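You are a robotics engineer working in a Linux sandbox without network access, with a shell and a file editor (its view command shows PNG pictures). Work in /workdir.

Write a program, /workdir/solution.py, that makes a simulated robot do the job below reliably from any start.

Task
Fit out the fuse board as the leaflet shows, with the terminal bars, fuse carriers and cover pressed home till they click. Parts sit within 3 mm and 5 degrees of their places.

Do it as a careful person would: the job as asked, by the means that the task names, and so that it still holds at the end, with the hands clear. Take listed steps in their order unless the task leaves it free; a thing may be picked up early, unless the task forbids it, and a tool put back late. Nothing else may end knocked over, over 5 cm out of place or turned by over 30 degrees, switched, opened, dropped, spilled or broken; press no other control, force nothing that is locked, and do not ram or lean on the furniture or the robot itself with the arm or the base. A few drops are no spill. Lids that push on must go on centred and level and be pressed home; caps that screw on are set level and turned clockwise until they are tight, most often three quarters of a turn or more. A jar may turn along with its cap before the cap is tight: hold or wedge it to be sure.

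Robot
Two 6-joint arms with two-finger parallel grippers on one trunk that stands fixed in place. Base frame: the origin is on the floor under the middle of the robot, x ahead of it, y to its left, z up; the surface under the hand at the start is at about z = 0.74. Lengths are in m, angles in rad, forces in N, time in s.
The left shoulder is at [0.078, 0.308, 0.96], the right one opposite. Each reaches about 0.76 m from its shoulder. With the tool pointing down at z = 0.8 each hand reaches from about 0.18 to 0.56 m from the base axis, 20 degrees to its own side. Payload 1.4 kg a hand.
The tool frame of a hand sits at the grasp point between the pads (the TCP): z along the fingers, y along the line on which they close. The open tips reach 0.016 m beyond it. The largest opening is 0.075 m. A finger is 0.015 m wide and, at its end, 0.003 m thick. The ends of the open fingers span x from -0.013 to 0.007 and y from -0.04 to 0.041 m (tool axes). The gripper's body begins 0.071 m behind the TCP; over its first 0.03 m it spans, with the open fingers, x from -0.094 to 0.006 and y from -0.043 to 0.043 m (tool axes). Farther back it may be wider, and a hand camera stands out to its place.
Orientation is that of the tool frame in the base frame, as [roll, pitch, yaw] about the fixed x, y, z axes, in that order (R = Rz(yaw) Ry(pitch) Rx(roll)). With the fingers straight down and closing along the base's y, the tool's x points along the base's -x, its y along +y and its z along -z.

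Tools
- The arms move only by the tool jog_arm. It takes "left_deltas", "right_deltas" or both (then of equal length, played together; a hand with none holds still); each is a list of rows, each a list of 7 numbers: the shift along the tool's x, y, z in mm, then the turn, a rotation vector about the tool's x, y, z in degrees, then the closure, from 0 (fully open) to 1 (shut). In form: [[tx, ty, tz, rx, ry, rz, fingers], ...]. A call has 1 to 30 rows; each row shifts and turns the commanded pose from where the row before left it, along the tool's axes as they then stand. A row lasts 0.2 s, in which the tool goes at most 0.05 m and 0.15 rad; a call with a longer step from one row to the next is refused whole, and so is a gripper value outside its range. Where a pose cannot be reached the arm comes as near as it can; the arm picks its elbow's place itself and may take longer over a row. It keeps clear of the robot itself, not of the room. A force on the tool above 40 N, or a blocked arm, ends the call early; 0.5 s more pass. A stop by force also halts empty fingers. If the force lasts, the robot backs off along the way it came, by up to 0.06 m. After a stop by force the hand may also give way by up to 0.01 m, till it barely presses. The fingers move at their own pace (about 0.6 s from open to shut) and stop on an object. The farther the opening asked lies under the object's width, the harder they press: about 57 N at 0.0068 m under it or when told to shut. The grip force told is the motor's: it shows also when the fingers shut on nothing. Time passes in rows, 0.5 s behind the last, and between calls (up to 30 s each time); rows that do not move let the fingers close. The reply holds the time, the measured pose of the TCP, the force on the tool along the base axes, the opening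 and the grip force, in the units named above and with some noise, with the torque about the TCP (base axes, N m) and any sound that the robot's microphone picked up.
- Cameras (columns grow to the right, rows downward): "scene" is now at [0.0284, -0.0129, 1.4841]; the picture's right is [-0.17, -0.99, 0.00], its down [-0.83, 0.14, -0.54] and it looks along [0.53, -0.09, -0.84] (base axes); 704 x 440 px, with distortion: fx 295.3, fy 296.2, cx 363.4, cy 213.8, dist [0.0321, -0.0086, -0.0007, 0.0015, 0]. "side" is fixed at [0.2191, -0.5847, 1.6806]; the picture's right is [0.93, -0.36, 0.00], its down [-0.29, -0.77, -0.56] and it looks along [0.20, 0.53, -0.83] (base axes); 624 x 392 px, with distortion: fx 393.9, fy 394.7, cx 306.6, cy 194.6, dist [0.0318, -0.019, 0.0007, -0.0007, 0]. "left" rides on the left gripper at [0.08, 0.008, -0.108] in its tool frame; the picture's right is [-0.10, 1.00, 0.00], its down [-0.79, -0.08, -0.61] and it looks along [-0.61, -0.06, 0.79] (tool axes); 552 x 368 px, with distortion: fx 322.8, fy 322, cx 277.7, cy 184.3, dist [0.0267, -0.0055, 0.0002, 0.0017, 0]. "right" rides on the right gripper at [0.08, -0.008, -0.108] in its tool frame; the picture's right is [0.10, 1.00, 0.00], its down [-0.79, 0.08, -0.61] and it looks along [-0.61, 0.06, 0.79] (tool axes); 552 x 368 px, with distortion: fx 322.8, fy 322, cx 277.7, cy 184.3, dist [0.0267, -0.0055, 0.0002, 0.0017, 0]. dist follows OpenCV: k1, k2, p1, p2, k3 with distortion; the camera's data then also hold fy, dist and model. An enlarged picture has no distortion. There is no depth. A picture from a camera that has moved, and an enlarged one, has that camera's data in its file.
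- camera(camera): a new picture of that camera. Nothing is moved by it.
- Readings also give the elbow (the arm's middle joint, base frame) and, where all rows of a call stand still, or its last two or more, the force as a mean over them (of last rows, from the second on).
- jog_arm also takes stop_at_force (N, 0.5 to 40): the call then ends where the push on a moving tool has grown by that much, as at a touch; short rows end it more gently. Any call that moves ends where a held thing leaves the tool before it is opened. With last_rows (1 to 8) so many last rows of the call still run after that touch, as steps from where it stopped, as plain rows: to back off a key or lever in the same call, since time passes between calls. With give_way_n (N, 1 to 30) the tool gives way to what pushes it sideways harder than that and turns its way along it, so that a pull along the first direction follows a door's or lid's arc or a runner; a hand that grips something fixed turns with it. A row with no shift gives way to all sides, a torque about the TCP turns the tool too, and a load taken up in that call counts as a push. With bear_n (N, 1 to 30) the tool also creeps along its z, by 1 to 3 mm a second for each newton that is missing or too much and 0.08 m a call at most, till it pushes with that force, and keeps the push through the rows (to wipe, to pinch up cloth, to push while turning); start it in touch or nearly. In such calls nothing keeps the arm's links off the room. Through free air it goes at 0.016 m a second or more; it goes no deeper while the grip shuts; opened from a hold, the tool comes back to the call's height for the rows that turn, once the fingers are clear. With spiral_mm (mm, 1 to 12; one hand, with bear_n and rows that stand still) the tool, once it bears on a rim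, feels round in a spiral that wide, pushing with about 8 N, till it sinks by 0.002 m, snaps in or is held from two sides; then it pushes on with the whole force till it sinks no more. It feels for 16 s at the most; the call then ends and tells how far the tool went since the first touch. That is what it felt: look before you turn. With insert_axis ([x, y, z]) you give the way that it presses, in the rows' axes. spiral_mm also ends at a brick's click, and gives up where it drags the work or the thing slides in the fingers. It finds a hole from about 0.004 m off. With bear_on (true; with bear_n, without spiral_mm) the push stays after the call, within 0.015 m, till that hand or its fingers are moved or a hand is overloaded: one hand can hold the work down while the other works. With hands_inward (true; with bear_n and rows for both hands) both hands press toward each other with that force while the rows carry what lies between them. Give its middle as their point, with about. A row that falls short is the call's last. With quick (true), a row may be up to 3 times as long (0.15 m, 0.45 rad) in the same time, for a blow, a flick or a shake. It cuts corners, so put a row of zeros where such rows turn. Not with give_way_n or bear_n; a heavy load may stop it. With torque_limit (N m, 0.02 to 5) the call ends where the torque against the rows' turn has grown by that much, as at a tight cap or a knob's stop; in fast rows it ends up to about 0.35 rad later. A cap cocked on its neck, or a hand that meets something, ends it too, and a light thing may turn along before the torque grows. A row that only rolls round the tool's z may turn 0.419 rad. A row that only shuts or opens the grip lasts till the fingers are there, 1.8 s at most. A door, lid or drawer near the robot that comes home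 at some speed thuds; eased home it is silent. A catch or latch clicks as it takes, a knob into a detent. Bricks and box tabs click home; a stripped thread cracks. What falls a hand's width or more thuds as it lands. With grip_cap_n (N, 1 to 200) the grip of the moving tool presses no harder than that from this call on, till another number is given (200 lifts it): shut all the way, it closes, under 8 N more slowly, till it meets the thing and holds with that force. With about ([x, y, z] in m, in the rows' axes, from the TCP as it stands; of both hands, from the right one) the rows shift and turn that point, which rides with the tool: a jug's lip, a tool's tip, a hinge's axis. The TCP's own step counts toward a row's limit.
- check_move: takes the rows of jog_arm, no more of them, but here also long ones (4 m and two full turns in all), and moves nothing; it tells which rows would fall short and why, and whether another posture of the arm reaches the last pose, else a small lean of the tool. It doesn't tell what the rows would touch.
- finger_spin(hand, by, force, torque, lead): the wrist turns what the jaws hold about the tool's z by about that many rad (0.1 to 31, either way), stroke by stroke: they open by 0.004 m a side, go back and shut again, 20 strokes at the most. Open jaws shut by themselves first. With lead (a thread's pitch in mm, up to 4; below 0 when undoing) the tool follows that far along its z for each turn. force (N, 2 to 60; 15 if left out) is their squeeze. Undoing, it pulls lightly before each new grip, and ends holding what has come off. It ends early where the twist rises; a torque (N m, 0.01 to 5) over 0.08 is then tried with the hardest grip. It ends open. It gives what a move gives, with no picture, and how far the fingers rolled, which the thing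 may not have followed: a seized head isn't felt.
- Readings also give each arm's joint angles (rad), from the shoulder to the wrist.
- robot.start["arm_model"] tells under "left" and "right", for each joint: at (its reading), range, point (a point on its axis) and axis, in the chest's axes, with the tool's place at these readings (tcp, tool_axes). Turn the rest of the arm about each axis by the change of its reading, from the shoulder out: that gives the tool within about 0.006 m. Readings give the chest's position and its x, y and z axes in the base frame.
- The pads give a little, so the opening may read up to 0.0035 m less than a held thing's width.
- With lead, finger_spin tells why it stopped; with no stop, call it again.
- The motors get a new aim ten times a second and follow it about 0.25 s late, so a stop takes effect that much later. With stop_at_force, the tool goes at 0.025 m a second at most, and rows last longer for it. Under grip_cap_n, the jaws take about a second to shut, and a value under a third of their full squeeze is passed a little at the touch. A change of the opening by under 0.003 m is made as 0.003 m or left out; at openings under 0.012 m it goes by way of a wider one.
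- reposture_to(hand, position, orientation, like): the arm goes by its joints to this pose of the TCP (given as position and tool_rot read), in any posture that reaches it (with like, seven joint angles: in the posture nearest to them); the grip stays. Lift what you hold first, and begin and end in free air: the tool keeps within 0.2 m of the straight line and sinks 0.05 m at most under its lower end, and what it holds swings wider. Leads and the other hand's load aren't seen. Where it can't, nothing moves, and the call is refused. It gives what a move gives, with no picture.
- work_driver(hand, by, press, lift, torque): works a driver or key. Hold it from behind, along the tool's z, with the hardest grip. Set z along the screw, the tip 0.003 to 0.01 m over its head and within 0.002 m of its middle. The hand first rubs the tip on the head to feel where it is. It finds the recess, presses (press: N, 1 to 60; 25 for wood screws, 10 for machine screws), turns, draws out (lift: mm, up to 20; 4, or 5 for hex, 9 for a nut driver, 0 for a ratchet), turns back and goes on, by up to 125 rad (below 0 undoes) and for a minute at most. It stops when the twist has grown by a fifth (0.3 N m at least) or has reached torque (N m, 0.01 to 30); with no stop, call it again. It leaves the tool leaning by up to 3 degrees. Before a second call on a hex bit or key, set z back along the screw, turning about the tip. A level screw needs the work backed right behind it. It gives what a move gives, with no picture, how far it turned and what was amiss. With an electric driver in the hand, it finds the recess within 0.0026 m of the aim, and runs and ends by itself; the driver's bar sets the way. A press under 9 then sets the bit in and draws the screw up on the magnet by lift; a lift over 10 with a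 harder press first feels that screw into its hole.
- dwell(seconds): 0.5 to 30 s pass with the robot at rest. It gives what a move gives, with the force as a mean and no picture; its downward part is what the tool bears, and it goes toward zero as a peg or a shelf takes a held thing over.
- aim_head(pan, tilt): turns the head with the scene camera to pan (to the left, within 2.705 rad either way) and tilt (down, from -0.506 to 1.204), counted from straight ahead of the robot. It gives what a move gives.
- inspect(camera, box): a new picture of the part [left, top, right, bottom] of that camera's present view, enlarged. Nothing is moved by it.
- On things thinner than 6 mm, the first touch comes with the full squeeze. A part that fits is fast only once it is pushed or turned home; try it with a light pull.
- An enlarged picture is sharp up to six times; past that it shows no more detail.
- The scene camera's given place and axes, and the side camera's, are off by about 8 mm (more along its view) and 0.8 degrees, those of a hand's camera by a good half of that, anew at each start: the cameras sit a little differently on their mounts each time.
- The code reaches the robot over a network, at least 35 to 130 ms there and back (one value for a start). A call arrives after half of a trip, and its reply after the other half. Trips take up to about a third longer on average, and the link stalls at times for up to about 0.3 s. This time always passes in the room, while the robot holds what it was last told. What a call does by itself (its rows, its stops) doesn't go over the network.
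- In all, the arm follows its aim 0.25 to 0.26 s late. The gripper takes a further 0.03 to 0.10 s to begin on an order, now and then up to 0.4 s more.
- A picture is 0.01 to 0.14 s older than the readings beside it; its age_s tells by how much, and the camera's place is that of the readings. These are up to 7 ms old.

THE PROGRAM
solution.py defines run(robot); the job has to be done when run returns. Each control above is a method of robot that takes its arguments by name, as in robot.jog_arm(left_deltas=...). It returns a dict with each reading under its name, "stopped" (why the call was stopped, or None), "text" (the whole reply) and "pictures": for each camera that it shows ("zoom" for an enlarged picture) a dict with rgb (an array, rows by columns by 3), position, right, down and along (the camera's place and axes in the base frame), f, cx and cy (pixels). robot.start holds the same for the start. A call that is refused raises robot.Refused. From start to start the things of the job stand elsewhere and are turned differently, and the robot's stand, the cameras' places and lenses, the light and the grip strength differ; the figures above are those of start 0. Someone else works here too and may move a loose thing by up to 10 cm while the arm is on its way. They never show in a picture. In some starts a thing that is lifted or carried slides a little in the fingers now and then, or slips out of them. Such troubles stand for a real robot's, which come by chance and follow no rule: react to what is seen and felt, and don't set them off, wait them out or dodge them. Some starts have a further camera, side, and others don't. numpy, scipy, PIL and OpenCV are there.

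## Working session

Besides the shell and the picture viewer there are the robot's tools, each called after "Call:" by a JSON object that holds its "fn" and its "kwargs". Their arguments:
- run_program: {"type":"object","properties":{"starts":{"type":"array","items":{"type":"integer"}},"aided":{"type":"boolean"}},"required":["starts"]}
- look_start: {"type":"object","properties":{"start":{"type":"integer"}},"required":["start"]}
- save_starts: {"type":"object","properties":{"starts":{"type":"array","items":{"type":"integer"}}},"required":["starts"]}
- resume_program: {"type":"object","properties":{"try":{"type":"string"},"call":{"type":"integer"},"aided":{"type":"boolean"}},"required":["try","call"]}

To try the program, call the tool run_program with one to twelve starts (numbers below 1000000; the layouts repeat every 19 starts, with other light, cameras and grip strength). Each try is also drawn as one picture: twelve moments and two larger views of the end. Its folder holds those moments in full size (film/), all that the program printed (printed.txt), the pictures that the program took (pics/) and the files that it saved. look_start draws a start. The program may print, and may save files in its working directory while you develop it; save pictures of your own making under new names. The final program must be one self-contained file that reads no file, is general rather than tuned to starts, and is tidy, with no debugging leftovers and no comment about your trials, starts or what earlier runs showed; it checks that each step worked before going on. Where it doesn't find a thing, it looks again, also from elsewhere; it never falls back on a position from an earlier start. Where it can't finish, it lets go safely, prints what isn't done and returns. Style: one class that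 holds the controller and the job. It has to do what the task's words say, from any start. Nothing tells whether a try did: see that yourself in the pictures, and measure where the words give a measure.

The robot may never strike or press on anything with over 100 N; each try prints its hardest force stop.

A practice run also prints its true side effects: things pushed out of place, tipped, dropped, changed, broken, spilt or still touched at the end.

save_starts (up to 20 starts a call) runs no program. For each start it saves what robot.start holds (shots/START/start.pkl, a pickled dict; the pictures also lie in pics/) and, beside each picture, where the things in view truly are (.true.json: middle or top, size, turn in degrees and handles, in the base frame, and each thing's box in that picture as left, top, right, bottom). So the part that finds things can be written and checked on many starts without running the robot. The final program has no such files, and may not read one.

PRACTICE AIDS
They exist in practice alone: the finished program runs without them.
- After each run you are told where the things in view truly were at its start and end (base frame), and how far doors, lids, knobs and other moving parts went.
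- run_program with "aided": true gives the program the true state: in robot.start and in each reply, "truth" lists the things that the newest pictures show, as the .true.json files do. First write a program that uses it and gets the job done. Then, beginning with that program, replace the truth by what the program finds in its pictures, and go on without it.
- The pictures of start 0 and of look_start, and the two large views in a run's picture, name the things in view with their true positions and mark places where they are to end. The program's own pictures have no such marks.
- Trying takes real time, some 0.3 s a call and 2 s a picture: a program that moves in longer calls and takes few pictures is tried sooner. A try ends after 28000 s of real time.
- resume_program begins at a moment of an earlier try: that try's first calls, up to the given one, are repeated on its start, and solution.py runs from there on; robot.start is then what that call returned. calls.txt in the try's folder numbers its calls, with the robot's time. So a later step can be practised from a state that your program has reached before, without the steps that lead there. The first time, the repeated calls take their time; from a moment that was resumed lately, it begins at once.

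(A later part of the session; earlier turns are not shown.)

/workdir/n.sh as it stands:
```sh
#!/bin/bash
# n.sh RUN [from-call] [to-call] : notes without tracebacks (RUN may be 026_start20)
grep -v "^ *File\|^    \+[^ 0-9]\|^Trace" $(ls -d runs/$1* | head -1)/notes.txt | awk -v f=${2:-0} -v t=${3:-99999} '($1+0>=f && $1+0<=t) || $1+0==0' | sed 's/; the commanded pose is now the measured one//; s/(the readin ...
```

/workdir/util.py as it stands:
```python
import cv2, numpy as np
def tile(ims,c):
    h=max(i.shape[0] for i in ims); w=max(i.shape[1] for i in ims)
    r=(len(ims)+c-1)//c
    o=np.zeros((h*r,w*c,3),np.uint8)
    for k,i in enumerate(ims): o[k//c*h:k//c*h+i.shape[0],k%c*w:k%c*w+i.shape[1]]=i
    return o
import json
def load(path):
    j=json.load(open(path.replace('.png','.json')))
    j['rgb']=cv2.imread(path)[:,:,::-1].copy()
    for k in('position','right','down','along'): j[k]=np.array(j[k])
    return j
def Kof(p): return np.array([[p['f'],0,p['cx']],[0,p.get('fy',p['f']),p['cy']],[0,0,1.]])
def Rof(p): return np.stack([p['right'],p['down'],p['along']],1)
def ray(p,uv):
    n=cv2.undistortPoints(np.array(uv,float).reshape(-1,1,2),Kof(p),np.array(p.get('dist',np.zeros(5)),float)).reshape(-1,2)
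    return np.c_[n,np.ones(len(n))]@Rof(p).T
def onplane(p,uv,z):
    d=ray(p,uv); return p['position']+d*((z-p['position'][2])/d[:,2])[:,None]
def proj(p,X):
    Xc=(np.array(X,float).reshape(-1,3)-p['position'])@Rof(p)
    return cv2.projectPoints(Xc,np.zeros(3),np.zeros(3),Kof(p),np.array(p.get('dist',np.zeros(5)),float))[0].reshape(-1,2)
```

Call:
{"fn": "run_program", "kwargs": {"starts": [131,132,133,134,135,136,137,138,139,140,141,142]}}

```text
start 131: the program ran to its end; ended at 1279 s after 648 calls; force stops 0; side effects: none; picture: runs/053_start131/film.png
truly, at the start (base frame, m): green fuse shield middle [0.383, 0.224, 0.747], turned -62.0 degrees; red fuse shield middle [0.547, 0.34, 0.747], turned -92.0 degrees; white fuse shield middle [0.398, 0.381, 0.747], turned -71.0 degrees; blue fuse shield middle [0.375, 0.134, 0.747], turned -123.0 degrees; red fuse shield middle [0.687, 0.164, 0.747], turned -115.0 degrees; yellow fuse shield middle [0.474, 0.302, 0.747], turned -79.0 degrees; white fuse shield middle [0.554, 0.412, 0.747], turned -126.0 degrees; blue fuse shield middle [0.545, 0.249, 0.747], turned -78.0 degrees; green fuse carrier middle [0.504, -0.41, 0.767], turned -69.0 degrees; red fuse carrier middle [0.449, -0.264, 0.767], turned -69.0 degrees; white fuse carrier middle [0.542, -0.284, 0.767], turned -69.0 degrees; blue fuse carrier middle [0.486, -0.361, 0.767], turned -69.0 degrees; red fuse carrier middle [0.579, -0.382, 0.767], turned -69.0 degrees; yellow fuse carrier middle [0.524, -0.236, 0.767], turned -69.0 degrees; white fuse carrier middle [0.467, -0.313, 0.767], turned -69.0 degrees; blue fuse carrier middle [0.561, -0.333, 0.767], turned -69.0 degrees
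truly, at the end (base frame, m): green fuse shield middle [0.528, 0.128, 0.788], turned -90.0 degrees; red fuse shield middle [0.528, 0.1, 0.788], turned -90.0 degrees; white fuse shield middle [0.528, -0.04, 0.788], turned -90.0 degrees; blue fuse shield middle [0.528, -0.068, 0.788], turned -90.0 degrees; red fuse shield middle [0.528, 0.016, 0.788], turned -90.0 degrees; yellow fuse shield middle [0.528, -0.012, 0.788], turned -90.0 degrees; white fuse shield middle [0.528, 0.072, 0.788], turned -90.0 degrees; blue fuse shield middle [0.528, 0.044, 0.788], turned -90.0 degrees; green fuse carrier middle [0.528, 0.129, 0.796], turned -90.0 degrees; red fuse carrier middle [0.528, 0.101, 0.796], turned -90.0 degrees; white fuse carrier middle [0.528, 0.073, 0.796], turned -90.0 degrees; blue fuse carrier middle [0.528, -0.067, 0.796], turned -91.0 degrees; red fuse carrier middle [0.528, 0.017, 0.796], turned -90.0 degrees; yellow fuse carrier middle [0.528, -0.011, 0.796], turned -90.0 degrees; white fuse carrier middle [0.528, -0.039, 0.796], turned -90.0 degrees; blue fuse carrier middle [0.528, 0.045, 0.796], turned -90.0 degrees
The fuse board is fitted out.

start 132: the program ran to its end; ended at 1391 s after 686 calls; force stops 0; side effects: none; picture: runs/053_start132/film.png
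truly, at the start (base frame, m): green fuse shield middle [0.395, 0.204, 0.747], turned -76.0 degrees; red fuse shield middle [0.551, 0.335, 0.747], turned -84.0 degrees; white fuse shield middle [0.439, 0.407, 0.747], turned -110.0 degrees; blue fuse shield middle [0.458, 0.26, 0.747], turned -74.0 degrees; red fuse shield middle [0.538, 0.288, 0.747], turned -104.0 degrees; yellow fuse shield middle [0.46, 0.317, 0.747], turned -102.0 degrees; white fuse shield middle [0.539, 0.418, 0.747], turned -83.0 degrees; blue fuse shield middle [0.504, 0.214, 0.747], turned -86.0 degrees; green fuse carrier middle [0.46, -0.389, 0.767], turned -84.0 degrees; red fuse carrier middle [0.445, -0.234, 0.767], turned -84.0 degrees; white fuse carrier middle [0.53, -0.278, 0.767], turned -84.0 degrees; blue fuse carrier middle [0.455, -0.337, 0.767], turned -84.0 degrees; red fuse carrier middle [0.54, -0.381, 0.767], turned -84.0 degrees; yellow fuse carrier middle [0.525, -0.226, 0.767], turned -84.0 degrees; white fuse carrier middle [0.45, -0.285, 0.767], turned -84.0 degrees; blue fuse carrier middle [0.535, -0.329, 0.767], turned -84.0 degrees
truly, at the end (base frame, m): green fuse shield middle [0.528, 0.128, 0.788], turned -90.0 degrees; red fuse shield middle [0.528, 0.016, 0.788], turned -90.0 degrees; white fuse shield middle [0.528, -0.04, 0.788], turned -90.0 degrees; blue fuse shield middle [0.528, 0.044, 0.788], turned -90.0 degrees; red fuse shield middle [0.528, 0.1, 0.788], turned -90.0 degrees; yellow fuse shield middle [0.528, -0.012, 0.788], turned -90.0 degrees; white fuse shield middle [0.528, 0.072, 0.788], turned -90.0 degrees; blue fuse shield middle [0.528, -0.068, 0.788], turned -90.0 degrees; green fuse carrier middle [0.528, 0.129, 0.796], turned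 -90.0 degrees; red fuse carrier middle [0.528, 0.101, 0.796], turned -90.0 degrees; white fuse carrier middle [0.528, -0.039, 0.796], turned -90.0 degrees; blue fuse carrier middle [0.528, 0.045, 0.796], turned -90.0 degrees; red fuse carrier middle [0.528, 0.017, 0.796], turned -90.0 degrees; yellow fuse carrier middle [0.528, -0.011, 0.797], turned -90.0 degrees; white fuse carrier middle [0.528, 0.073, 0.797], turned -90.0 degrees; blue fuse carrier middle [0.528, -0.067, 0.796], turned -91.0 degrees
green shield of way 1: the green shield is not where it was
The fuse board is fitted out.

start 133: the program ran to its end; ended at 1264 s after 651 calls; force stops 0; side effects: none; picture: runs/053_start133/film.png
truly, at the start (base frame, m): green fuse shield middle [0.379, 0.273, 0.747], turned -100.0 degrees; red fuse shield middle [0.566, 0.333, 0.747], turned -104.0 degrees; white fuse shield middle [0.483, 0.4, 0.747], turned -65.0 degrees; blue fuse shield middle [0.379, 0.107, 0.747], turned -64.0 degrees; red fuse shield middle [0.527, 0.279, 0.747], turned -93.0 degrees; yellow fuse shield middle [0.382, 0.206, 0.747], turned -78.0 degrees; white fuse shield middle [0.483, 0.35, 0.747], turned -84.0 degrees; blue fuse shield middle [0.524, 0.22, 0.747], turned -96.0 degrees; green fuse carrier middle [0.429, -0.437, 0.767], turned -77.0 degrees; red fuse carrier middle [0.394, -0.285, 0.767], turned -77.0 degrees; white fuse carrier middle [0.484, -0.318, 0.767], turned -77.0 degrees; blue fuse carrier middle [0.418, -0.387, 0.767], turned -77.0 degrees; red fuse carrier middle [0.507, -0.419, 0.767], turned -77.0 degrees; yellow fuse carrier middle [0.472, -0.267, 0.767], turned -77.0 degrees; white fuse carrier middle [0.406, -0.336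, 0.767], turned -77.0 degrees; blue fuse carrier middle [0.496, -0.369, 0.767], turned -77.0 degrees
truly, at the end (base frame, m): green fuse shield middle [0.528, 0.128, 0.788], turned -90.0 degrees; red fuse shield middle [0.528, 0.016, 0.788], turned -90.0 degrees; white fuse shield middle [0.528, -0.04, 0.788], turned -90.0 degrees; blue fuse shield middle [0.528, 0.044, 0.788], turned -90.0 degrees; red fuse shield middle [0.528, 0.1, 0.788], turned -90.0 degrees; yellow fuse shield middle [0.528, -0.012, 0.788], turned -90.0 degrees; white fuse shield middle [0.528, 0.072, 0.788], turned -90.0 degrees; blue fuse shield middle [0.528, -0.068, 0.788], turned -90.0 degrees; green fuse carrier middle [0.528, 0.129, 0.797], turned -90.0 degrees; red fuse carrier middle [0.528, 0.101, 0.796], turned -90.0 degrees; white fuse carrier middle [0.528, -0.039, 0.796], turned -90.0 degrees; blue fuse carrier middle [0.528, -0.068, 0.796], turned -90.0 degrees; red fuse carrier middle [0.528, 0.017, 0.796], turned -90.0 degrees; yellow fuse carrier middle [0.528, -0.011, 0.796], turned -90.0 degrees; white fuse carrier middle [0.528, 0.073, 0.797], turned -90.0 degrees; blue fuse carrier middle [0.528, 0.045, 0.796], turned -90.0 degrees
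The fuse board is fitted out.

start 134: the program ran to its end; ended at 1383 s after 672 calls; force stops 0; side effects: none; picture: runs/053_start134/film.png
truly, at the start (base frame, m): green fuse shield middle [0.368, 0.201, 0.747], turned -81.0 degrees; red fuse shield middle [0.545, 0.349, 0.747], turned -90.0 degrees; white fuse shield middle [0.436, 0.297, 0.747], turned -83.0 degrees; blue fuse shield middle [0.409, 0.144, 0.747], turned -102.0 degrees; red fuse shield middle [0.674, 0.167, 0.747], turned -88.0 degrees; yellow fuse shield middle [0.352, 0.286, 0.747], turned -118.0 degrees; white fuse shield middle [0.559, 0.44, 0.747], turned -86.0 degrees; blue fuse shield middle [0.565, 0.251, 0.747], turned -94.0 degrees; green fuse carrier middle [0.43, -0.413, 0.767], turned -84.0 degrees; red fuse carrier middle [0.415, -0.257, 0.767], turned -84.0 degrees; white fuse carrier middle [0.5, -0.301, 0.767], turned -84.0 degrees; blue fuse carrier middle [0.425, -0.361, 0.767], turned -84.0 degrees; red fuse carrier middle [0.51, -0.405, 0.767], turned -84.0 degrees; yellow fuse carrier middle [0.495, -0.25, 0.767], turned -84.0 degrees; white fuse carrier middle [0.42, -0.309, 0.767], turned -84.0 degrees; blue fuse carrier middle [0.505, -0.353, 0.767], turned -84.0 degrees
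truly, at the end (base frame, m): green fuse shield middle [0.528, 0.128, 0.789], turned -90.0 degrees; red fuse shield middle [0.528, 0.1, 0.788], turned -90.0 degrees; white fuse shield middle [0.528, -0.04, 0.788], turned -90.0 degrees; blue fuse shield middle [0.528, -0.068, 0.788], turned -90.0 degrees; red fuse shield middle [0.528, 0.016, 0.788], turned -90.0 degrees; yellow fuse shield middle [0.528, -0.012, 0.788], turned -90.0 degrees; white fuse shield middle [0.528, 0.072, 0.788], turned -90.0 degrees; blue fuse shield middle [0.528, 0.044, 0.788], turned -90.0 degrees; green fuse carrier middle [0.528, 0.129, 0.797], turned -90.0 degrees; red fuse carrier middle [0.528, 0.101, 0.797], turned -90.0 degrees; white fuse carrier middle [0.528, 0.073, 0.796], turned -90.0 degrees; blue fuse carrier middle [0.528, 0.045, 0.796], turned -90.0 degrees; red fuse carrier middle [0.528, 0.017, 0.796], turned -90.0 degrees; yellow fuse carrier middle [0.528, -0.011, 0.796], turned -90.0 degrees; white fuse carrier middle [0.528, -0.039, 0.796], turned -90.0 degrees; blue fuse carrier middle [0.528, -0.067, 0.796], turned -91.0 degrees
The fuse board is fitted out.

start 135: the program ran to its end; ended at 1307 s after 676 calls; force stops 0; side effects: none; picture: runs/053_start135/film.png
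truly, at the start (base frame, m): green fuse shield middle [0.406, 0.278, 0.747], turned -82.0 degrees; red fuse shield middle [0.56, 0.331, 0.747], turned -93.0 degrees; white fuse shield middle [0.412, 0.402, 0.747], turned -92.0 degrees; blue fuse shield middle [0.402, 0.223, 0.747], turned -88.0 degrees; red fuse shield middle [0.5, 0.285, 0.747], turned -99.0 degrees; yellow fuse shield middle [0.378, 0.341, 0.747], turned -114.0 degrees; white fuse shield middle [0.54, 0.389, 0.747], turned -100.0 degrees; blue fuse shield middle [0.537, 0.22, 0.747], turned -88.0 degrees; green fuse carrier middle [0.388, -0.37, 0.767], turned -111.0 degrees; red fuse carrier middle [0.444, -0.224, 0.767], turned -111.0 degrees; white fuse carrier middle [0.5, -0.302, 0.767], turned -111.0 degrees; blue fuse carrier middle [0.407, -0.321, 0.767], turned -111.0 degrees; red fuse carrier middle [0.462, -0.399, 0.767], turned -111.0 degrees; yellow fuse carrier middle [0.519, -0.254, 0.767], turned -111.0 degrees; white fuse carrier middle [0.426, -0.273, 0.767], turned -111.0 degrees; blue fuse carrier middle [0.481, -0.35, 0.767], turned -111.0 degrees
truly, at the end (base frame, m): green fuse shield middle [0.528, 0.128, 0.788], turned -90.0 degrees; red fuse shield middle [0.528, 0.1, 0.788], turned -91.0 degrees; white fuse shield middle [0.528, -0.04, 0.788], turned -90.0 degrees; blue fuse shield middle [0.528, 0.044, 0.788], turned -90.0 degrees; red fuse shield middle [0.528, 0.016, 0.788], turned -90.0 degrees; yellow fuse shield middle [0.528, -0.012, 0.788], turned -90.0 degrees; white fuse shield middle [0.528, 0.072, 0.788], turned -90.0 degrees; blue fuse shield middle [0.528, -0.068, 0.788], turned -90.0 degrees; green fuse carrier middle [0.528, 0.129, 0.796],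 turned -90.0 degrees; red fuse carrier middle [0.528, 0.101, 0.797], turned -91.0 degrees; white fuse carrier middle [0.528, -0.039, 0.796], turned -90.0 degrees; blue fuse carrier middle [0.528, 0.045, 0.796], turned -90.0 degrees; red fuse carrier middle [0.528, 0.017, 0.796], turned -90.0 degrees; yellow fuse carrier middle [0.528, -0.011, 0.797], turned -90.0 degrees; white fuse carrier middle [0.528, 0.073, 0.796], turned -90.0 degrees; blue fuse carrier middle [0.528, -0.067, 0.796], turned -90.0 degrees
The fuse board is fitted out.

start 136: the program ran to its end; ended at 1480 s after 730 calls; force stops 0; side effects: none; picture: runs/053_start136/film.png
truly, at the start (base frame, m): green fuse shield middle [0.391, 0.178, 0.747], turned -110.0 degrees; red fuse shield middle [0.48, 0.28, 0.747], turned -76.0 degrees; white fuse shield middle [0.456, 0.426, 0.747], turned -110.0 degrees; blue fuse shield middle [0.4, 0.233, 0.747], turned -93.0 degrees; red fuse shield middle [0.58, 0.292, 0.747], turned -75.0 degrees; yellow fuse shield middle [0.435, 0.346, 0.747], turned -66.0 degrees; white fuse shield middle [0.621, 0.382, 0.747], turned -122.0 degrees; blue fuse shield middle [0.579, 0.241, 0.747], turned -80.0 degrees; green fuse carrier middle [0.428, -0.414, 0.767], turned -72.0 degrees; red fuse carrier middle [0.379, -0.266, 0.767], turned -72.0 degrees; white fuse carrier middle [0.471, -0.29, 0.767], turned -72.0 degrees; blue fuse carrier middle [0.412, -0.365, 0.767], turned -72.0 degrees; red fuse carrier middle [0.504, -0.389, 0.767], turned -72.0 degrees; yellow fuse carrier middle [0.455, -0.241, 0.767], turned -72.0 degrees; white fuse carrier middle [0.396, -0.316, 0.767], turned -72.0 degrees; blue fuse carrier middle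 [0.488, -0.34, 0.767], turned -72.0 degrees
truly, at the end (base frame, m): green fuse shield middle [0.528, 0.128, 0.788], turned -90.0 degrees; red fuse shield middle [0.528, 0.016, 0.788], turned -90.0 degrees; white fuse shield middle [0.528, 0.072, 0.788], turned -90.0 degrees; blue fuse shield middle [0.528, -0.068, 0.788], turned -90.0 degrees; red fuse shield middle [0.528, 0.1, 0.788], turned -90.0 degrees; yellow fuse shield middle [0.528, -0.012, 0.788], turned -90.0 degrees; white fuse shield middle [0.528, -0.04, 0.788], turned -90.0 degrees; blue fuse shield middle [0.528, 0.044, 0.788], turned -90.0 degrees; green fuse carrier middle [0.528, 0.129, 0.797], turned -90.0 degrees; red fuse carrier middle [0.528, 0.101, 0.797], turned -90.0 degrees; white fuse carrier middle [0.528, 0.073, 0.797], turned -90.0 degrees; blue fuse carrier middle [0.528, 0.045, 0.796], turned -90.0 degrees; red fuse carrier middle [0.528, 0.017, 0.796], turned -91.0 degrees; yellow fuse carrier middle [0.528, -0.011, 0.796], turned -90.0 degrees; white fuse carrier middle [0.528, -0.039, 0.796], turned -90.0 degrees; blue fuse carrier middle [0.528, -0.067, 0.796], turned -90.0 degrees
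terminal bar 2: the brass bar is not where it was
The fuse board is fitted out.

start 137: the program ran to its end; ended at 1372 s after 695 calls; force stops 0; side effects: none; picture: runs/053_start137/film.png
truly, at the start (base frame, m): green fuse shield middle [0.397, 0.244, 0.747], turned -80.0 degrees; red fuse shield middle [0.591, 0.338, 0.747], turned -69.0 degrees; white fuse shield middle [0.396, 0.338, 0.747], turned -107.0 degrees; blue fuse shield middle [0.345, 0.158, 0.747], turned -62.0 degrees; red fuse shield middle [0.475, 0.255, 0.747], turned -88.0 degrees; yellow fuse shield middle [0.485, 0.298, 0.747], turned -91.0 degrees; white fuse shield middle [0.678, 0.357, 0.747], turned -72.0 degrees; blue fuse shield middle [0.439, 0.189, 0.747], turned -57.0 degrees; green fuse carrier middle [0.459, -0.413, 0.767], turned -92.0 degrees; red fuse carrier middle [0.464, -0.257, 0.767], turned -92.0 degrees; white fuse carrier middle [0.542, -0.312, 0.767], turned -92.0 degrees; blue fuse carrier middle [0.46, -0.361, 0.767], turned -92.0 degrees; red fuse carrier middle [0.538, -0.416, 0.767], turned -92.0 degrees; yellow fuse carrier middle [0.544, -0.26, 0.767], turned -92.0 degrees; white fuse carrier middle [0.462, -0.309, 0.767], turned -92.0 degrees; blue fuse carrier middle [0.54, -0.364, 0.767], turned -92.0 degrees
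truly, at the end (base frame, m): green fuse shield middle [0.528, 0.128, 0.788], turned -90.0 degrees; red fuse shield middle [0.528, 0.016, 0.788], turned -90.0 degrees; white fuse shield middle [0.528, 0.072, 0.788], turned -90.0 degrees; blue fuse shield middle [0.528, 0.044, 0.788], turned -90.0 degrees; red fuse shield middle [0.528, 0.1, 0.788], turned -90.0 degrees; yellow fuse shield middle [0.528, -0.012, 0.788], turned -90.0 degrees; white fuse shield middle [0.528, -0.04, 0.788], turned -90.0 degrees; blue fuse shield middle [0.528, -0.068, 0.788], turned -90.0 degrees; green fuse carrier middle [0.528, 0.129, 0.796], turned -90.0 degrees; red fuse carrier middle [0.528, 0.101, 0.796], turned -90.0 degrees; white fuse carrier middle [0.528, -0.039, 0.796], turned -90.0 degrees; blue fuse carrier middle [0.528, 0.045, 0.796], turned -90.0 degrees; red fuse carrier middle [0.528, 0.017, 0.796], turned -91.0 degrees; yellow fuse carrier middle [0.528, -0.011, 0.796], turned -91.0 degrees; white fuse carrier middle [0.528, 0.073, 0.797], turned -90.0 degrees; blue fuse carrier middle [0.528, -0.067, 0.796], turned -91.0 degrees
green shield of way 1: the green shield is not where it was
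The fuse board is fitted out.

start 138: the program ran to its end; ended at 1770 s after 850 calls; force stops 0; side effects: none; picture: runs/053_start138/film.png
truly, at the start (base frame, m): green fuse shield middle [0.36, 0.224, 0.747], turned -67.0 degrees; red fuse shield middle [0.466, 0.296, 0.747], turned -81.0 degrees; white fuse shield middle [0.478, 0.437, 0.747], turned -97.0 degrees; blue fuse shield middle [0.446, 0.242, 0.747], turned -82.0 degrees; red fuse shield middle [0.562, 0.322, 0.747], turned -85.0 degrees; yellow fuse shield middle [0.485, 0.383, 0.747], turned -82.0 degrees; white fuse shield middle [0.575, 0.416, 0.747], turned -89.0 degrees; blue fuse shield middle [0.537, 0.221, 0.747], turned -77.0 degrees; green fuse carrier middle [0.399, -0.423, 0.767], turned -88.0 degrees; red fuse carrier middle [0.392, -0.267, 0.767], turned -88.0 degrees; white fuse carrier middle [0.474, -0.316, 0.767], turned -88.0 degrees; blue fuse carrier middle [0.397, -0.371, 0.767], turned -88.0 degrees; red fuse carrier middle [0.479, -0.42, 0.767], turned -88.0 degrees; yellow fuse carrier middle [0.472, -0.264, 0.767], turned -88.0 degrees; white fuse carrier middle [0.394, -0.319, 0.767], turned -88.0 degrees; blue fuse carrier middle [0.477, -0.368, 0.767], turned -88.0 degrees
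truly, at the end (base frame, m): green fuse shield middle [0.528, 0.128, 0.788], turned -90.0 degrees; red fuse shield middle [0.528, 0.016, 0.788], turned -90.0 degrees; white fuse shield middle [0.528, 0.072, 0.788], turned -90.0 degrees; blue fuse shield middle [0.528, 0.044, 0.788], turned -90.0 degrees; red fuse shield middle [0.528, 0.1, 0.788], turned -90.0 degrees; yellow fuse shield middle [0.528, -0.012, 0.788], turned -90.0 degrees; white fuse shield middle [0.528, -0.04, 0.788], turned -90.0 degrees; blue fuse shield middle [0.522, -0.068, 0.792], turned -90.0 degrees; green fuse carrier middle [0.528, 0.129, 0.797], turned -90.0 degrees; red fuse carrier middle [0.528, 0.101, 0.796], turned -91.0 degrees; white fuse carrier middle [0.528, -0.039, 0.796], turned -90.0 degrees; blue fuse carrier middle [0.528, 0.045, 0.796], turned -91.0 degrees; red fuse carrier middle [0.528, 0.017, 0.796], turned -91.0 degrees; yellow fuse carrier middle [0.528, -0.011, 0.796], turned -90.0 degrees; white fuse carrier middle [0.528, 0.073, 0.796], turned -90.0 degrees; blue fuse carrier middle [0.523, -0.067, 0.801], turned -91.0 degrees
green shield of way 1: the green shield is not where it was
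blue carrier of way 8: the blue carrier of way 8 does not click
blue carrier of way 8: the blue carrier of way 8 does not click
blue carrier of way 8: the blue carrier of way 8 does not click
blue carrier of way 8: the blue carrier of way 8 does not click
blue carrier of way 8: the blue carrier of way 8 does not click
blue carrier of way 8: the blue carrier of way 8 does not click
blue carrier of way 8: the blue carrier of way 8 does not click
Stopping: the blue carrier of way 8 could not be fitted.
Not done: blue carrier of way 8, cover.

start 139: the program ran to its end; ended at 1362 s after 689 calls; force stops 0; side effects: none; picture: runs/053_start139/film.png
truly, at the start (base frame, m): green fuse shield middle [0.388, 0.202, 0.747], turned -64.0 degrees; red fuse shield middle [0.604, 0.342, 0.747], turned -94.0 degrees; white fuse shield middle [0.474, 0.411, 0.747], turned -91.0 degrees; blue fuse shield middle [0.483, 0.258, 0.747], turned -69.0 degrees; red fuse shield middle [0.561, 0.282, 0.747], turned -96.0 degrees; yellow fuse shield middle [0.372, 0.31, 0.747], turned -76.0 degrees; white fuse shield middle [0.556, 0.42, 0.747], turned -106.0 degrees; blue fuse shield middle [0.588, 0.229, 0.747], turned -77.0 degrees; green fuse carrier middle [0.526, -0.442, 0.767], turned -60.0 degrees; red fuse carrier middle [0.448, -0.307, 0.767], turned -60.0 degrees; white fuse carrier middle [0.543, -0.312, 0.767], turned -60.0 degrees; blue fuse carrier middle [0.5, -0.397, 0.767], turned -60.0 degrees; red fuse carrier middle [0.595, -0.402, 0.767], turned -60.0 degrees; yellow fuse carrier middle [0.517, -0.267, 0.767], turned -60.0 degrees; white fuse carrier middle [0.474, -0.352, 0.767], turned -60.0 degrees; blue fuse carrier middle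 [0.569, -0.357, 0.767], turned -60.0 degrees
truly, at the end (base frame, m): green fuse shield middle [0.528, 0.128, 0.788], turned -90.0 degrees; red fuse shield middle [0.528, 0.016, 0.788], turned -90.0 degrees; white fuse shield middle [0.528, 0.072, 0.788], turned -90.0 degrees; blue fuse shield middle [0.528, -0.068, 0.788], turned -90.0 degrees; red fuse shield middle [0.528, 0.1, 0.789], turned -90.0 degrees; yellow fuse shield middle [0.528, -0.012, 0.788], turned -90.0 degrees; white fuse shield middle [0.528, -0.04, 0.788], turned -90.0 degrees; blue fuse shield middle [0.528, 0.044, 0.788], turned -90.0 degrees; green fuse carrier middle [0.528, 0.129, 0.797], turned -90.0 degrees; red fuse carrier middle [0.528, 0.101, 0.797], turned -90.0 degrees; white fuse carrier middle [0.528, 0.073, 0.796], turned -90.0 degrees; blue fuse carrier middle [0.528, -0.067, 0.796], turned -91.0 degrees; red fuse carrier middle [0.528, 0.017, 0.797], turned -90.0 degrees; yellow fuse carrier middle [0.528, -0.011, 0.796], turned -90.0 degrees; white fuse carrier middle [0.528, -0.039, 0.796], turned -90.0 degrees; blue fuse carrier middle [0.528, 0.045, 0.797], turned -90.0 degrees
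The fuse board is fitted out.

start 140: the program ran to its end; ended at 1411 s after 700 calls; force stops 0; side effects: none; picture: runs/053_start140/film.png
truly, at the start (base frame, m): green fuse shield middle [0.4, 0.253, 0.747], turned -104.0 degrees; red fuse shield middle [0.544, 0.335, 0.747], turned -82.0 degrees; white fuse shield middle [0.536, 0.441, 0.747], turned -111.0 degrees; blue fuse shield middle [0.475, 0.239, 0.747], turned -112.0 degrees; red fuse shield middle [0.553, 0.288, 0.747], turned -90.0 degrees; yellow fuse shield middle [0.391, 0.349, 0.747], turned -72.0 degrees; white fuse shield middle [0.471, 0.369, 0.747], turned -70.0 degrees; blue fuse shield middle [0.559, 0.237, 0.747], turned -90.0 degrees; green fuse carrier middle [0.462, -0.404, 0.767], turned -76.0 degrees; red fuse carrier middle [0.426, -0.252, 0.767], turned -76.0 degrees; white fuse carrier middle [0.516, -0.284, 0.767], turned -76.0 degrees; blue fuse carrier middle [0.45, -0.353, 0.767], turned -76.0 degrees; red fuse carrier middle [0.54, -0.385, 0.767], turned -76.0 degrees; yellow fuse carrier middle [0.503, -0.233, 0.767], turned -76.0 degrees; white fuse carrier middle [0.438, -0.303, 0.767], turned -76.0 degrees; blue fuse carrier middle [0.528, -0.334, 0.767], turned -76.0 degrees
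truly, at the end (base frame, m): green fuse shield middle [0.528, 0.128, 0.788], turned -90.0 degrees; red fuse shield middle [0.528, 0.1, 0.788], turned -90.0 degrees; white fuse shield middle [0.528, -0.04, 0.788], turned -90.0 degrees; blue fuse shield middle [0.528, 0.044, 0.788], turned -90.0 degrees; red fuse shield middle [0.528, 0.016, 0.788], turned -90.0 degrees; yellow fuse shield middle [0.528, -0.012, 0.788], turned -90.0 degrees; white fuse shield middle [0.528, 0.072, 0.788], turned -90.0 degrees; blue fuse shield middle [0.528, -0.068, 0.788], turned -90.0 degrees; green fuse carrier middle [0.528, 0.129, 0.796], turned -90.0 degrees; red fuse carrier middle [0.528, 0.101, 0.796], turned -90.0 degrees; white fuse carrier middle [0.528, 0.073, 0.796], turned -90.0 degrees; blue fuse carrier middle [0.528, 0.045, 0.796], turned -90.0 degrees; red fuse carrier middle [0.528, 0.017, 0.796], turned -91.0 degrees; yellow fuse carrier middle [0.528, -0.011, 0.796], turned -90.0 degrees; white fuse carrier middle [0.528, -0.039, 0.796], turned -91.0 degrees; blue fuse carrier middle [0.528, -0.067, 0.796], turned -90.0 degrees
The fuse board is fitted out.

start 141: the program ran to its end; ended at 1502 s after 756 calls; force stops 0; side effects: none; picture: runs/053_start141/film.png
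truly, at the start (base frame, m): green fuse shield middle [0.393, 0.3, 0.747], turned -81.0 degrees; red fuse shield middle [0.553, 0.339, 0.747], turned -87.0 degrees; white fuse shield middle [0.408, 0.395, 0.747], turned -75.0 degrees; blue fuse shield middle [0.403, 0.117, 0.747], turned -92.0 degrees; red fuse shield middle [0.479, 0.255, 0.747], turned -76.0 degrees; yellow fuse shield middle [0.48, 0.38, 0.747], turned -94.0 degrees; white fuse shield middle [0.541, 0.427, 0.747], turned -105.0 degrees; blue fuse shield middle [0.553, 0.235, 0.747], turned -103.0 degrees; green fuse carrier middle [0.488, -0.386, 0.767], turned -85.0 degrees; red fuse carrier middle [0.476, -0.231, 0.767], turned -85.0 degrees; white fuse carrier middle [0.56, -0.276, 0.767], turned -85.0 degrees; blue fuse carrier middle [0.484, -0.334, 0.767], turned -85.0 degrees; red fuse carrier middle [0.568, -0.38, 0.767], turned -85.0 degrees; yellow fuse carrier middle [0.555, -0.224, 0.767], turned -85.0 degrees; white fuse carrier middle [0.48, -0.282, 0.767], turned -85.0 degrees; blue fuse carrier middle [0.564, -0.328, 0.767], turned -85.0 degrees
truly, at the end (base frame, m): green fuse shield middle [0.528, 0.128, 0.788], turned -90.0 degrees; red fuse shield middle [0.528, 0.1, 0.788], turned -90.0 degrees; white fuse shield middle [0.528, 0.072, 0.788], turned -90.0 degrees; blue fuse shield middle [0.528, 0.044, 0.788], turned -90.0 degrees; red fuse shield middle [0.528, 0.016, 0.788], turned -90.0 degrees; yellow fuse shield middle [0.528, -0.012, 0.788], turned -90.0 degrees; white fuse shield middle [0.528, -0.04, 0.788], turned -90.0 degrees; blue fuse shield middle [0.528, -0.068, 0.788], turned -90.0 degrees; green fuse carrier middle [0.528, 0.129, 0.797], turned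 -90.0 degrees; red fuse carrier middle [0.528, 0.101, 0.796], turned -90.0 degrees; white fuse carrier middle [0.528, -0.039, 0.796], turned -90.0 degrees; blue fuse carrier middle [0.528, 0.045, 0.796], turned -90.0 degrees; red fuse carrier middle [0.528, 0.017, 0.796], turned -90.0 degrees; yellow fuse carrier middle [0.528, -0.011, 0.796], turned -90.0 degrees; white fuse carrier middle [0.528, 0.073, 0.796], turned -91.0 degrees; blue fuse carrier middle [0.528, -0.067, 0.796], turned -91.0 degrees
white carrier of way 3: the white carrier of way 3 does not click
The fuse board is fitted out.

start 142: the program ran to its end; ended at 1492 s after 733 calls; force stops 0; side effects: none; picture: runs/053_start142/film.png
truly, at the start (base frame, m): green fuse shield middle [0.437, 0.285, 0.747], turned -84.0 degrees; red fuse shield middle [0.592, 0.341, 0.747], turned -78.0 degrees; white fuse shield middle [0.405, 0.413, 0.747], turned -85.0 degrees; blue fuse shield middle [0.407, 0.146, 0.747], turned -99.0 degrees; red fuse shield middle [0.469, 0.234, 0.747], turned -77.0 degrees; yellow fuse shield middle [0.463, 0.34, 0.747], turned -76.0 degrees; white fuse shield middle [0.519, 0.441, 0.747], turned -78.0 degrees; blue fuse shield middle [0.573, 0.229, 0.747], turned -104.0 degrees; green fuse carrier middle [0.398, -0.415, 0.767], turned -103.0 degrees; red fuse carrier middle [0.433, -0.263, 0.767], turned -103.0 degrees; white fuse carrier middle [0.499, -0.332, 0.767], turned -103.0 degrees; blue fuse carrier middle [0.41, -0.365, 0.767], turned -103.0 degrees; red fuse carrier middle [0.476, -0.433, 0.767], turned -103.0 degrees; yellow fuse carrier middle [0.511, -0.281, 0.767], turned -103.0 degrees; white fuse carrier middle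 [0.421, -0.314, 0.767], turned -103.0 degrees; blue fuse carrier middle [0.488, -0.382, 0.767], turned -103.0 degrees
truly, at the end (base frame, m): green fuse shield middle [0.528, 0.128, 0.788], turned -90.0 degrees; red fuse shield middle [0.528, 0.016, 0.788], turned -90.0 degrees; white fuse shield middle [0.528, -0.04, 0.788], turned -90.0 degrees; blue fuse shield middle [0.528, -0.068, 0.788], turned -90.0 degrees; red fuse shield middle [0.528, 0.1, 0.788], turned -90.0 degrees; yellow fuse shield middle [0.528, -0.012, 0.788], turned -90.0 degrees; white fuse shield middle [0.528, 0.072, 0.788], turned -90.0 degrees; blue fuse shield middle [0.528, 0.044, 0.788], turned -90.0 degrees; green fuse carrier middle [0.528, 0.129, 0.796], turned -90.0 degrees; red fuse carrier middle [0.528, 0.101, 0.796], turned -90.0 degrees; white fuse carrier middle [0.528, 0.073, 0.796], turned -91.0 degrees; blue fuse carrier middle [0.528, -0.067, 0.796], turned -90.0 degrees; red fuse carrier middle [0.528, 0.017, 0.796], turned -90.0 degrees; yellow fuse carrier middle [0.528, -0.011, 0.796], turned -90.0 degrees; white fuse carrier middle [0.528, -0.04, 0.796], turned -90.0 degrees; blue fuse carrier middle [0.528, 0.045, 0.796], turned -91.0 degrees
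terminal bar 1: the brass bar is not where it was
green carrier of way 1: the right arm was stopped: stopped in row 8 (right hand): the held thing left the tool; the commanded pose is now the measured one
cover: the left arm was stopped: stopped in row 3 (left hand): the held thing left the tool; the commanded pose is now the measured one
The fuse board is fitted out.
```

```bash
cd /workdir
grep -n "== blue shield of way 8\|== green carrier\|== blue carrier of way 8\|== push" runs/053_start138/notes.txt | cut -c1-100 | head -8; a=$(grep "== blue shield of way 8" runs/053_start138/notes.txt | head -1 | awk '{print $1}'); ./n.sh 053_start138 $a $((a+45)) | grep -v settle | cut -c1-130
```

```text
42:  87   207 == push terminal bar 1 left False 0 [6.5 -24.4 29.5] 17.65
80: 144   349 == push terminal bar 2 right False 0 [5.2 -39.8 14.4] 17.04
265: 377   802 == blue shield of way 8 left 35 0 0 36.00 28.76 tilt 0.00
287: 402   846 == push blue shield of way 8 left False 0 [-5.9 -44.7 -14.2] 16.19
295: 412   864 == green carrier of way 1 right 52 0 0 34.00 33.60 tilt 0.00
317: 443   929 == push green carrier of way 1 left True 36.00 [0.1 -20.0 0.4] 20.39
369: 505  1062 == push red carrier of way 2 left True 26.00 [0.1 -20.0 0.4] 19.92
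498: 656  1376 == blue carrier of way 8 right 20 0 0 34.00 16.61 tilt 0.00
 377   802 checkpoint
 377   802 == blue shield of way 8 left 35 0 0 36.00 28.76 tilt 0.00
 381   808 loose 0.82 0.86 [3.3 -1.6 -1.1 -0.1 -0.1 0.1]
 383   810 loose 0.84 1.00 [-0.0 -0.1 -0.3 -0.2 -0.2 -0.0]
 385   815 gripped [0.6 -0.7 1.9] 21.10
 391   826 held 0.91 1.00 [0.3 0.8 -0.1 -0.0 0.4 0.2]
 391   826 held 0.90 1.00 [0.4 1.5 -0.5 0.3 0.5 0.3]
 391   826 board 0.82 0.73 [-0.3 0.9 0.2 0.0 -0.0 0.1] [0.0 0.1 0.1 0.1 0.1 0.0]
 395   833 held 0.86 1.00 [0.3 1.0 -0.1 0.4 0.3 0.2]
 395   833 held 0.87 1.00 [0.4 1.5 -0.4 0.5 0.5 0.4]
 395   833 board 0.82 0.71 [-0.2 0.2 0.3 0.0 -0.0 0.1] [0.0 0.1 0.1 0.1 0.1 0.0]
 395   833 off [-0.2 0.5 13.7]
 397   840 bear 4 [0.0 0.0] [0.7 -1.1 3.0] [0.1 -1.0 4.8] [0.1 0.0 -0.1] False
 398   841 eased [1.0 -1.8 5.5]
 401   845 board 0.83 0.73 [0.4 -0.5 -0.2 0.1 -0.0 0.0] [0.1 0.1 0.1 0.1 0.1 0.0]
 401   845 seated 0.88 0.79 [0.2 -0.4 1.8 -7.2 0.7 -0.1]
 402   846 checkpoint
 402   846 == push blue shield of way 8 left False 0 [-5.9 -44.7 -14.2] 16.19
 404   848 board 0.83 0.64 [-0.4 -0.4 -0.4 -0.0 0.1 -0.0] [0.1 0.1 0.1 0.1 0.1 0.1]
 404   848 seated 0.84 0.58 [-0.1 -0.1 1.6 0.4 -0.6 0.1]
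 407   856 down [0.5 -0.3 3.0]
 408   858 bear 4 [0.0 0.0] [0.6 0.7 4.2] [1.9 1.0 3.1] [-0.1 -0.4 -0.2] False
 412   864 checkpoint
 412   864 == green carrier of way 1 right 52 0 0 34.00 33.60 tilt 0.00
 419   880 loose 0.79 0.84 [-0.3 0.9 -3.3 0.0 -0.0 0.8]
 421   883 loose 0.78 0.78 [-0.4 -0.2 -1.0 -0.0 0.0 0.3]
RuntimeError: the blue carrier of way 8 could not be fitted
```

```bash
cd /workdir; ./n.sh 053_start138 656 712 | grep -v settle | cut -c1-110 | head -48; grep " loose\| board" runs/053_start138/notes.txt | awk '$1>410 && $1<680 && $3=="board"{printf "%s ",$1}'
```

```text
 656  1376 checkpoint
 656  1376 == blue carrier of way 8 right 20 0 0 34.00 16.61 tilt 0.00
 659  1381 loose 0.87 1.00 [-4.7 -2.2 -1.1 -0.1 0.1 0.0]
 661  1384 loose 0.88 0.98 [0.3 0.1 -0.2 -0.1 0.1 -0.0]
 663  1389 gripped [0.6 0.7 0.6] 19.10
 668  1398 held 0.80 1.00 [-0.3 0.4 0.1 0.0 -0.0 -0.1]
 668  1398 held 0.77 1.00 [-0.3 0.5 0.1 0.0 0.1 -0.1]
 668  1398 board 0.84 0.68 [0.0 -0.5 0.1 -0.0 -0.1 0.1] [0.1 0.2 0.1 0.1 0.1 0.1]
 671  1404 held 0.77 1.00 [-0.3 0.0 0.4 -0.1 0.1 0.1]
 671  1404 held 0.78 1.00 [-0.4 -0.0 0.5 -0.2 0.1 0.1]
 671  1404 board 0.84 0.66 [0.1 -0.0 -0.2 -0.1 -0.1 0.1] [0.1 0.1 0.1 0.1 0.1 0.1]
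 671  1404 off [-0.7 -0.3 24.1]
 673  1411 bear 4 [0.0 0.0] [2.9 0.9 6.3] [0.8 0.4 10.8] [-0.3 -0.4 -0.1] False
 674  1413 bear 11 [0.0 0.0] [0.3 -0.3 12.7] [0.2 0.0 12.6] [-0.2 -0.2 -0.1] False
 675  1415 bear 11 [-4.0 0.0] [3.1 0.3 13.4] [-6.5 -0.4 5.5] [0.1 1.4 -0.4] False
 676  1416 bear 15 [0.0 0.0] [1.9 0.8 17.0] [-4.0 -1.0 6.8] [0.1 1.3 -0.4] False
 677  1418 bear 19 [0.0 0.0] [-1.8 -1.5 19.7] [-4.8 -0.9 7.7] [0.2 1.1 -0.4] False
 678  1419 bear 23 [0.0 0.0] [-2.3 -1.2 24.0] [-5.8 -1.9 6.6] [0.2 1.4 -0.5] False
 679  1421 eased [-2.3 -0.3 2.5]
 683  1428 checkpoint
 683  1428 == push blue carrier of way 8 right True 26.00 [0.1 -20.0 0.4] 19.55
 686  1430 board 0.85 0.66 [0.5 0.3 0.4 -0.1 -0.1 -0.1] [0.1 0.2 0.1 0.1 0.1 0.1]
 686  1430 seated 0.73 0.95 [-0.1 -0.3 -0.8 -1.6 0.2 -0.5]
 689  1438 down [0.0 0.4 1.6]
 691  1441 bear 4 [0.0 0.0] [-3.4 -1.9 3.9] [-0.1 -0.3 2.1] [0.0 -0.1 -0.0] False
 692  1443 bear 10 [0.0 0.0] [-1.7 -0.7 10.7] [-0.7 -0.6 3.8] [0.1 0.2 -0.1] False
 693  1445 bear 14 [0.0 0.0] [-3.0 -1.4 15.1] [-1.1 -0.7 4.6] [0.2 0.3 -0.1] False
 694  1446 bear 18 [0.0 0.0] [0.0 1.0 19.2] [-1.4 -1.0 5.5] [0.2 0.4 -0.1] False
 695  1448 bear 21 [0.0 0.0] [0.4 -0.1 22.0] [-2.3 -1.1 6.1] [0.4 0.6 -0.2] False
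 696  1449 bear 24 [0.0 0.0] [-4.1 -2.2 24.4] [-3.9 -1.8 5.6] [0.5 1.0 -0.3] False
 697  1451 bear 27 [0.0 0.0] [-3.4 -1.3 26.3] [-5.7 -3.2 1.3] [0.8 1.7 -0.3] False
 700  1458 MISHAP the blue carrier of way 8 does not click
 706  1468 stock 1 []
 706  1468 survey 1
 707  1472 checkpoint
 707  1472 == push blue carrier of way 8 right True 26.00 [0.1 -30.0 0.3] 19.55
 710  1480 board 0.84 0.62 [-0.4 0.9 -0.3 -0.1 -0.2 -0.2] [0.2 0.2 0.2 0.1 0.1 0.1]
 710  1480 seated 0.79 0.71 [-0.5 -0.1 2.1 2.6 -1.2 -0.6]
 712  1487 down [1.5 0.7 4.2]
RuntimeError: the blue carrier of way 8 could not be fitted

429 432 450 480 484 492 496 513 543 546 568 572 593 596 619 621 643 647 668 671 
```

```bash
cd /workdir; python3 show.py 053_start138 395,401,404 3 130,0,420,220 2.0
```

```text
(no output)
```

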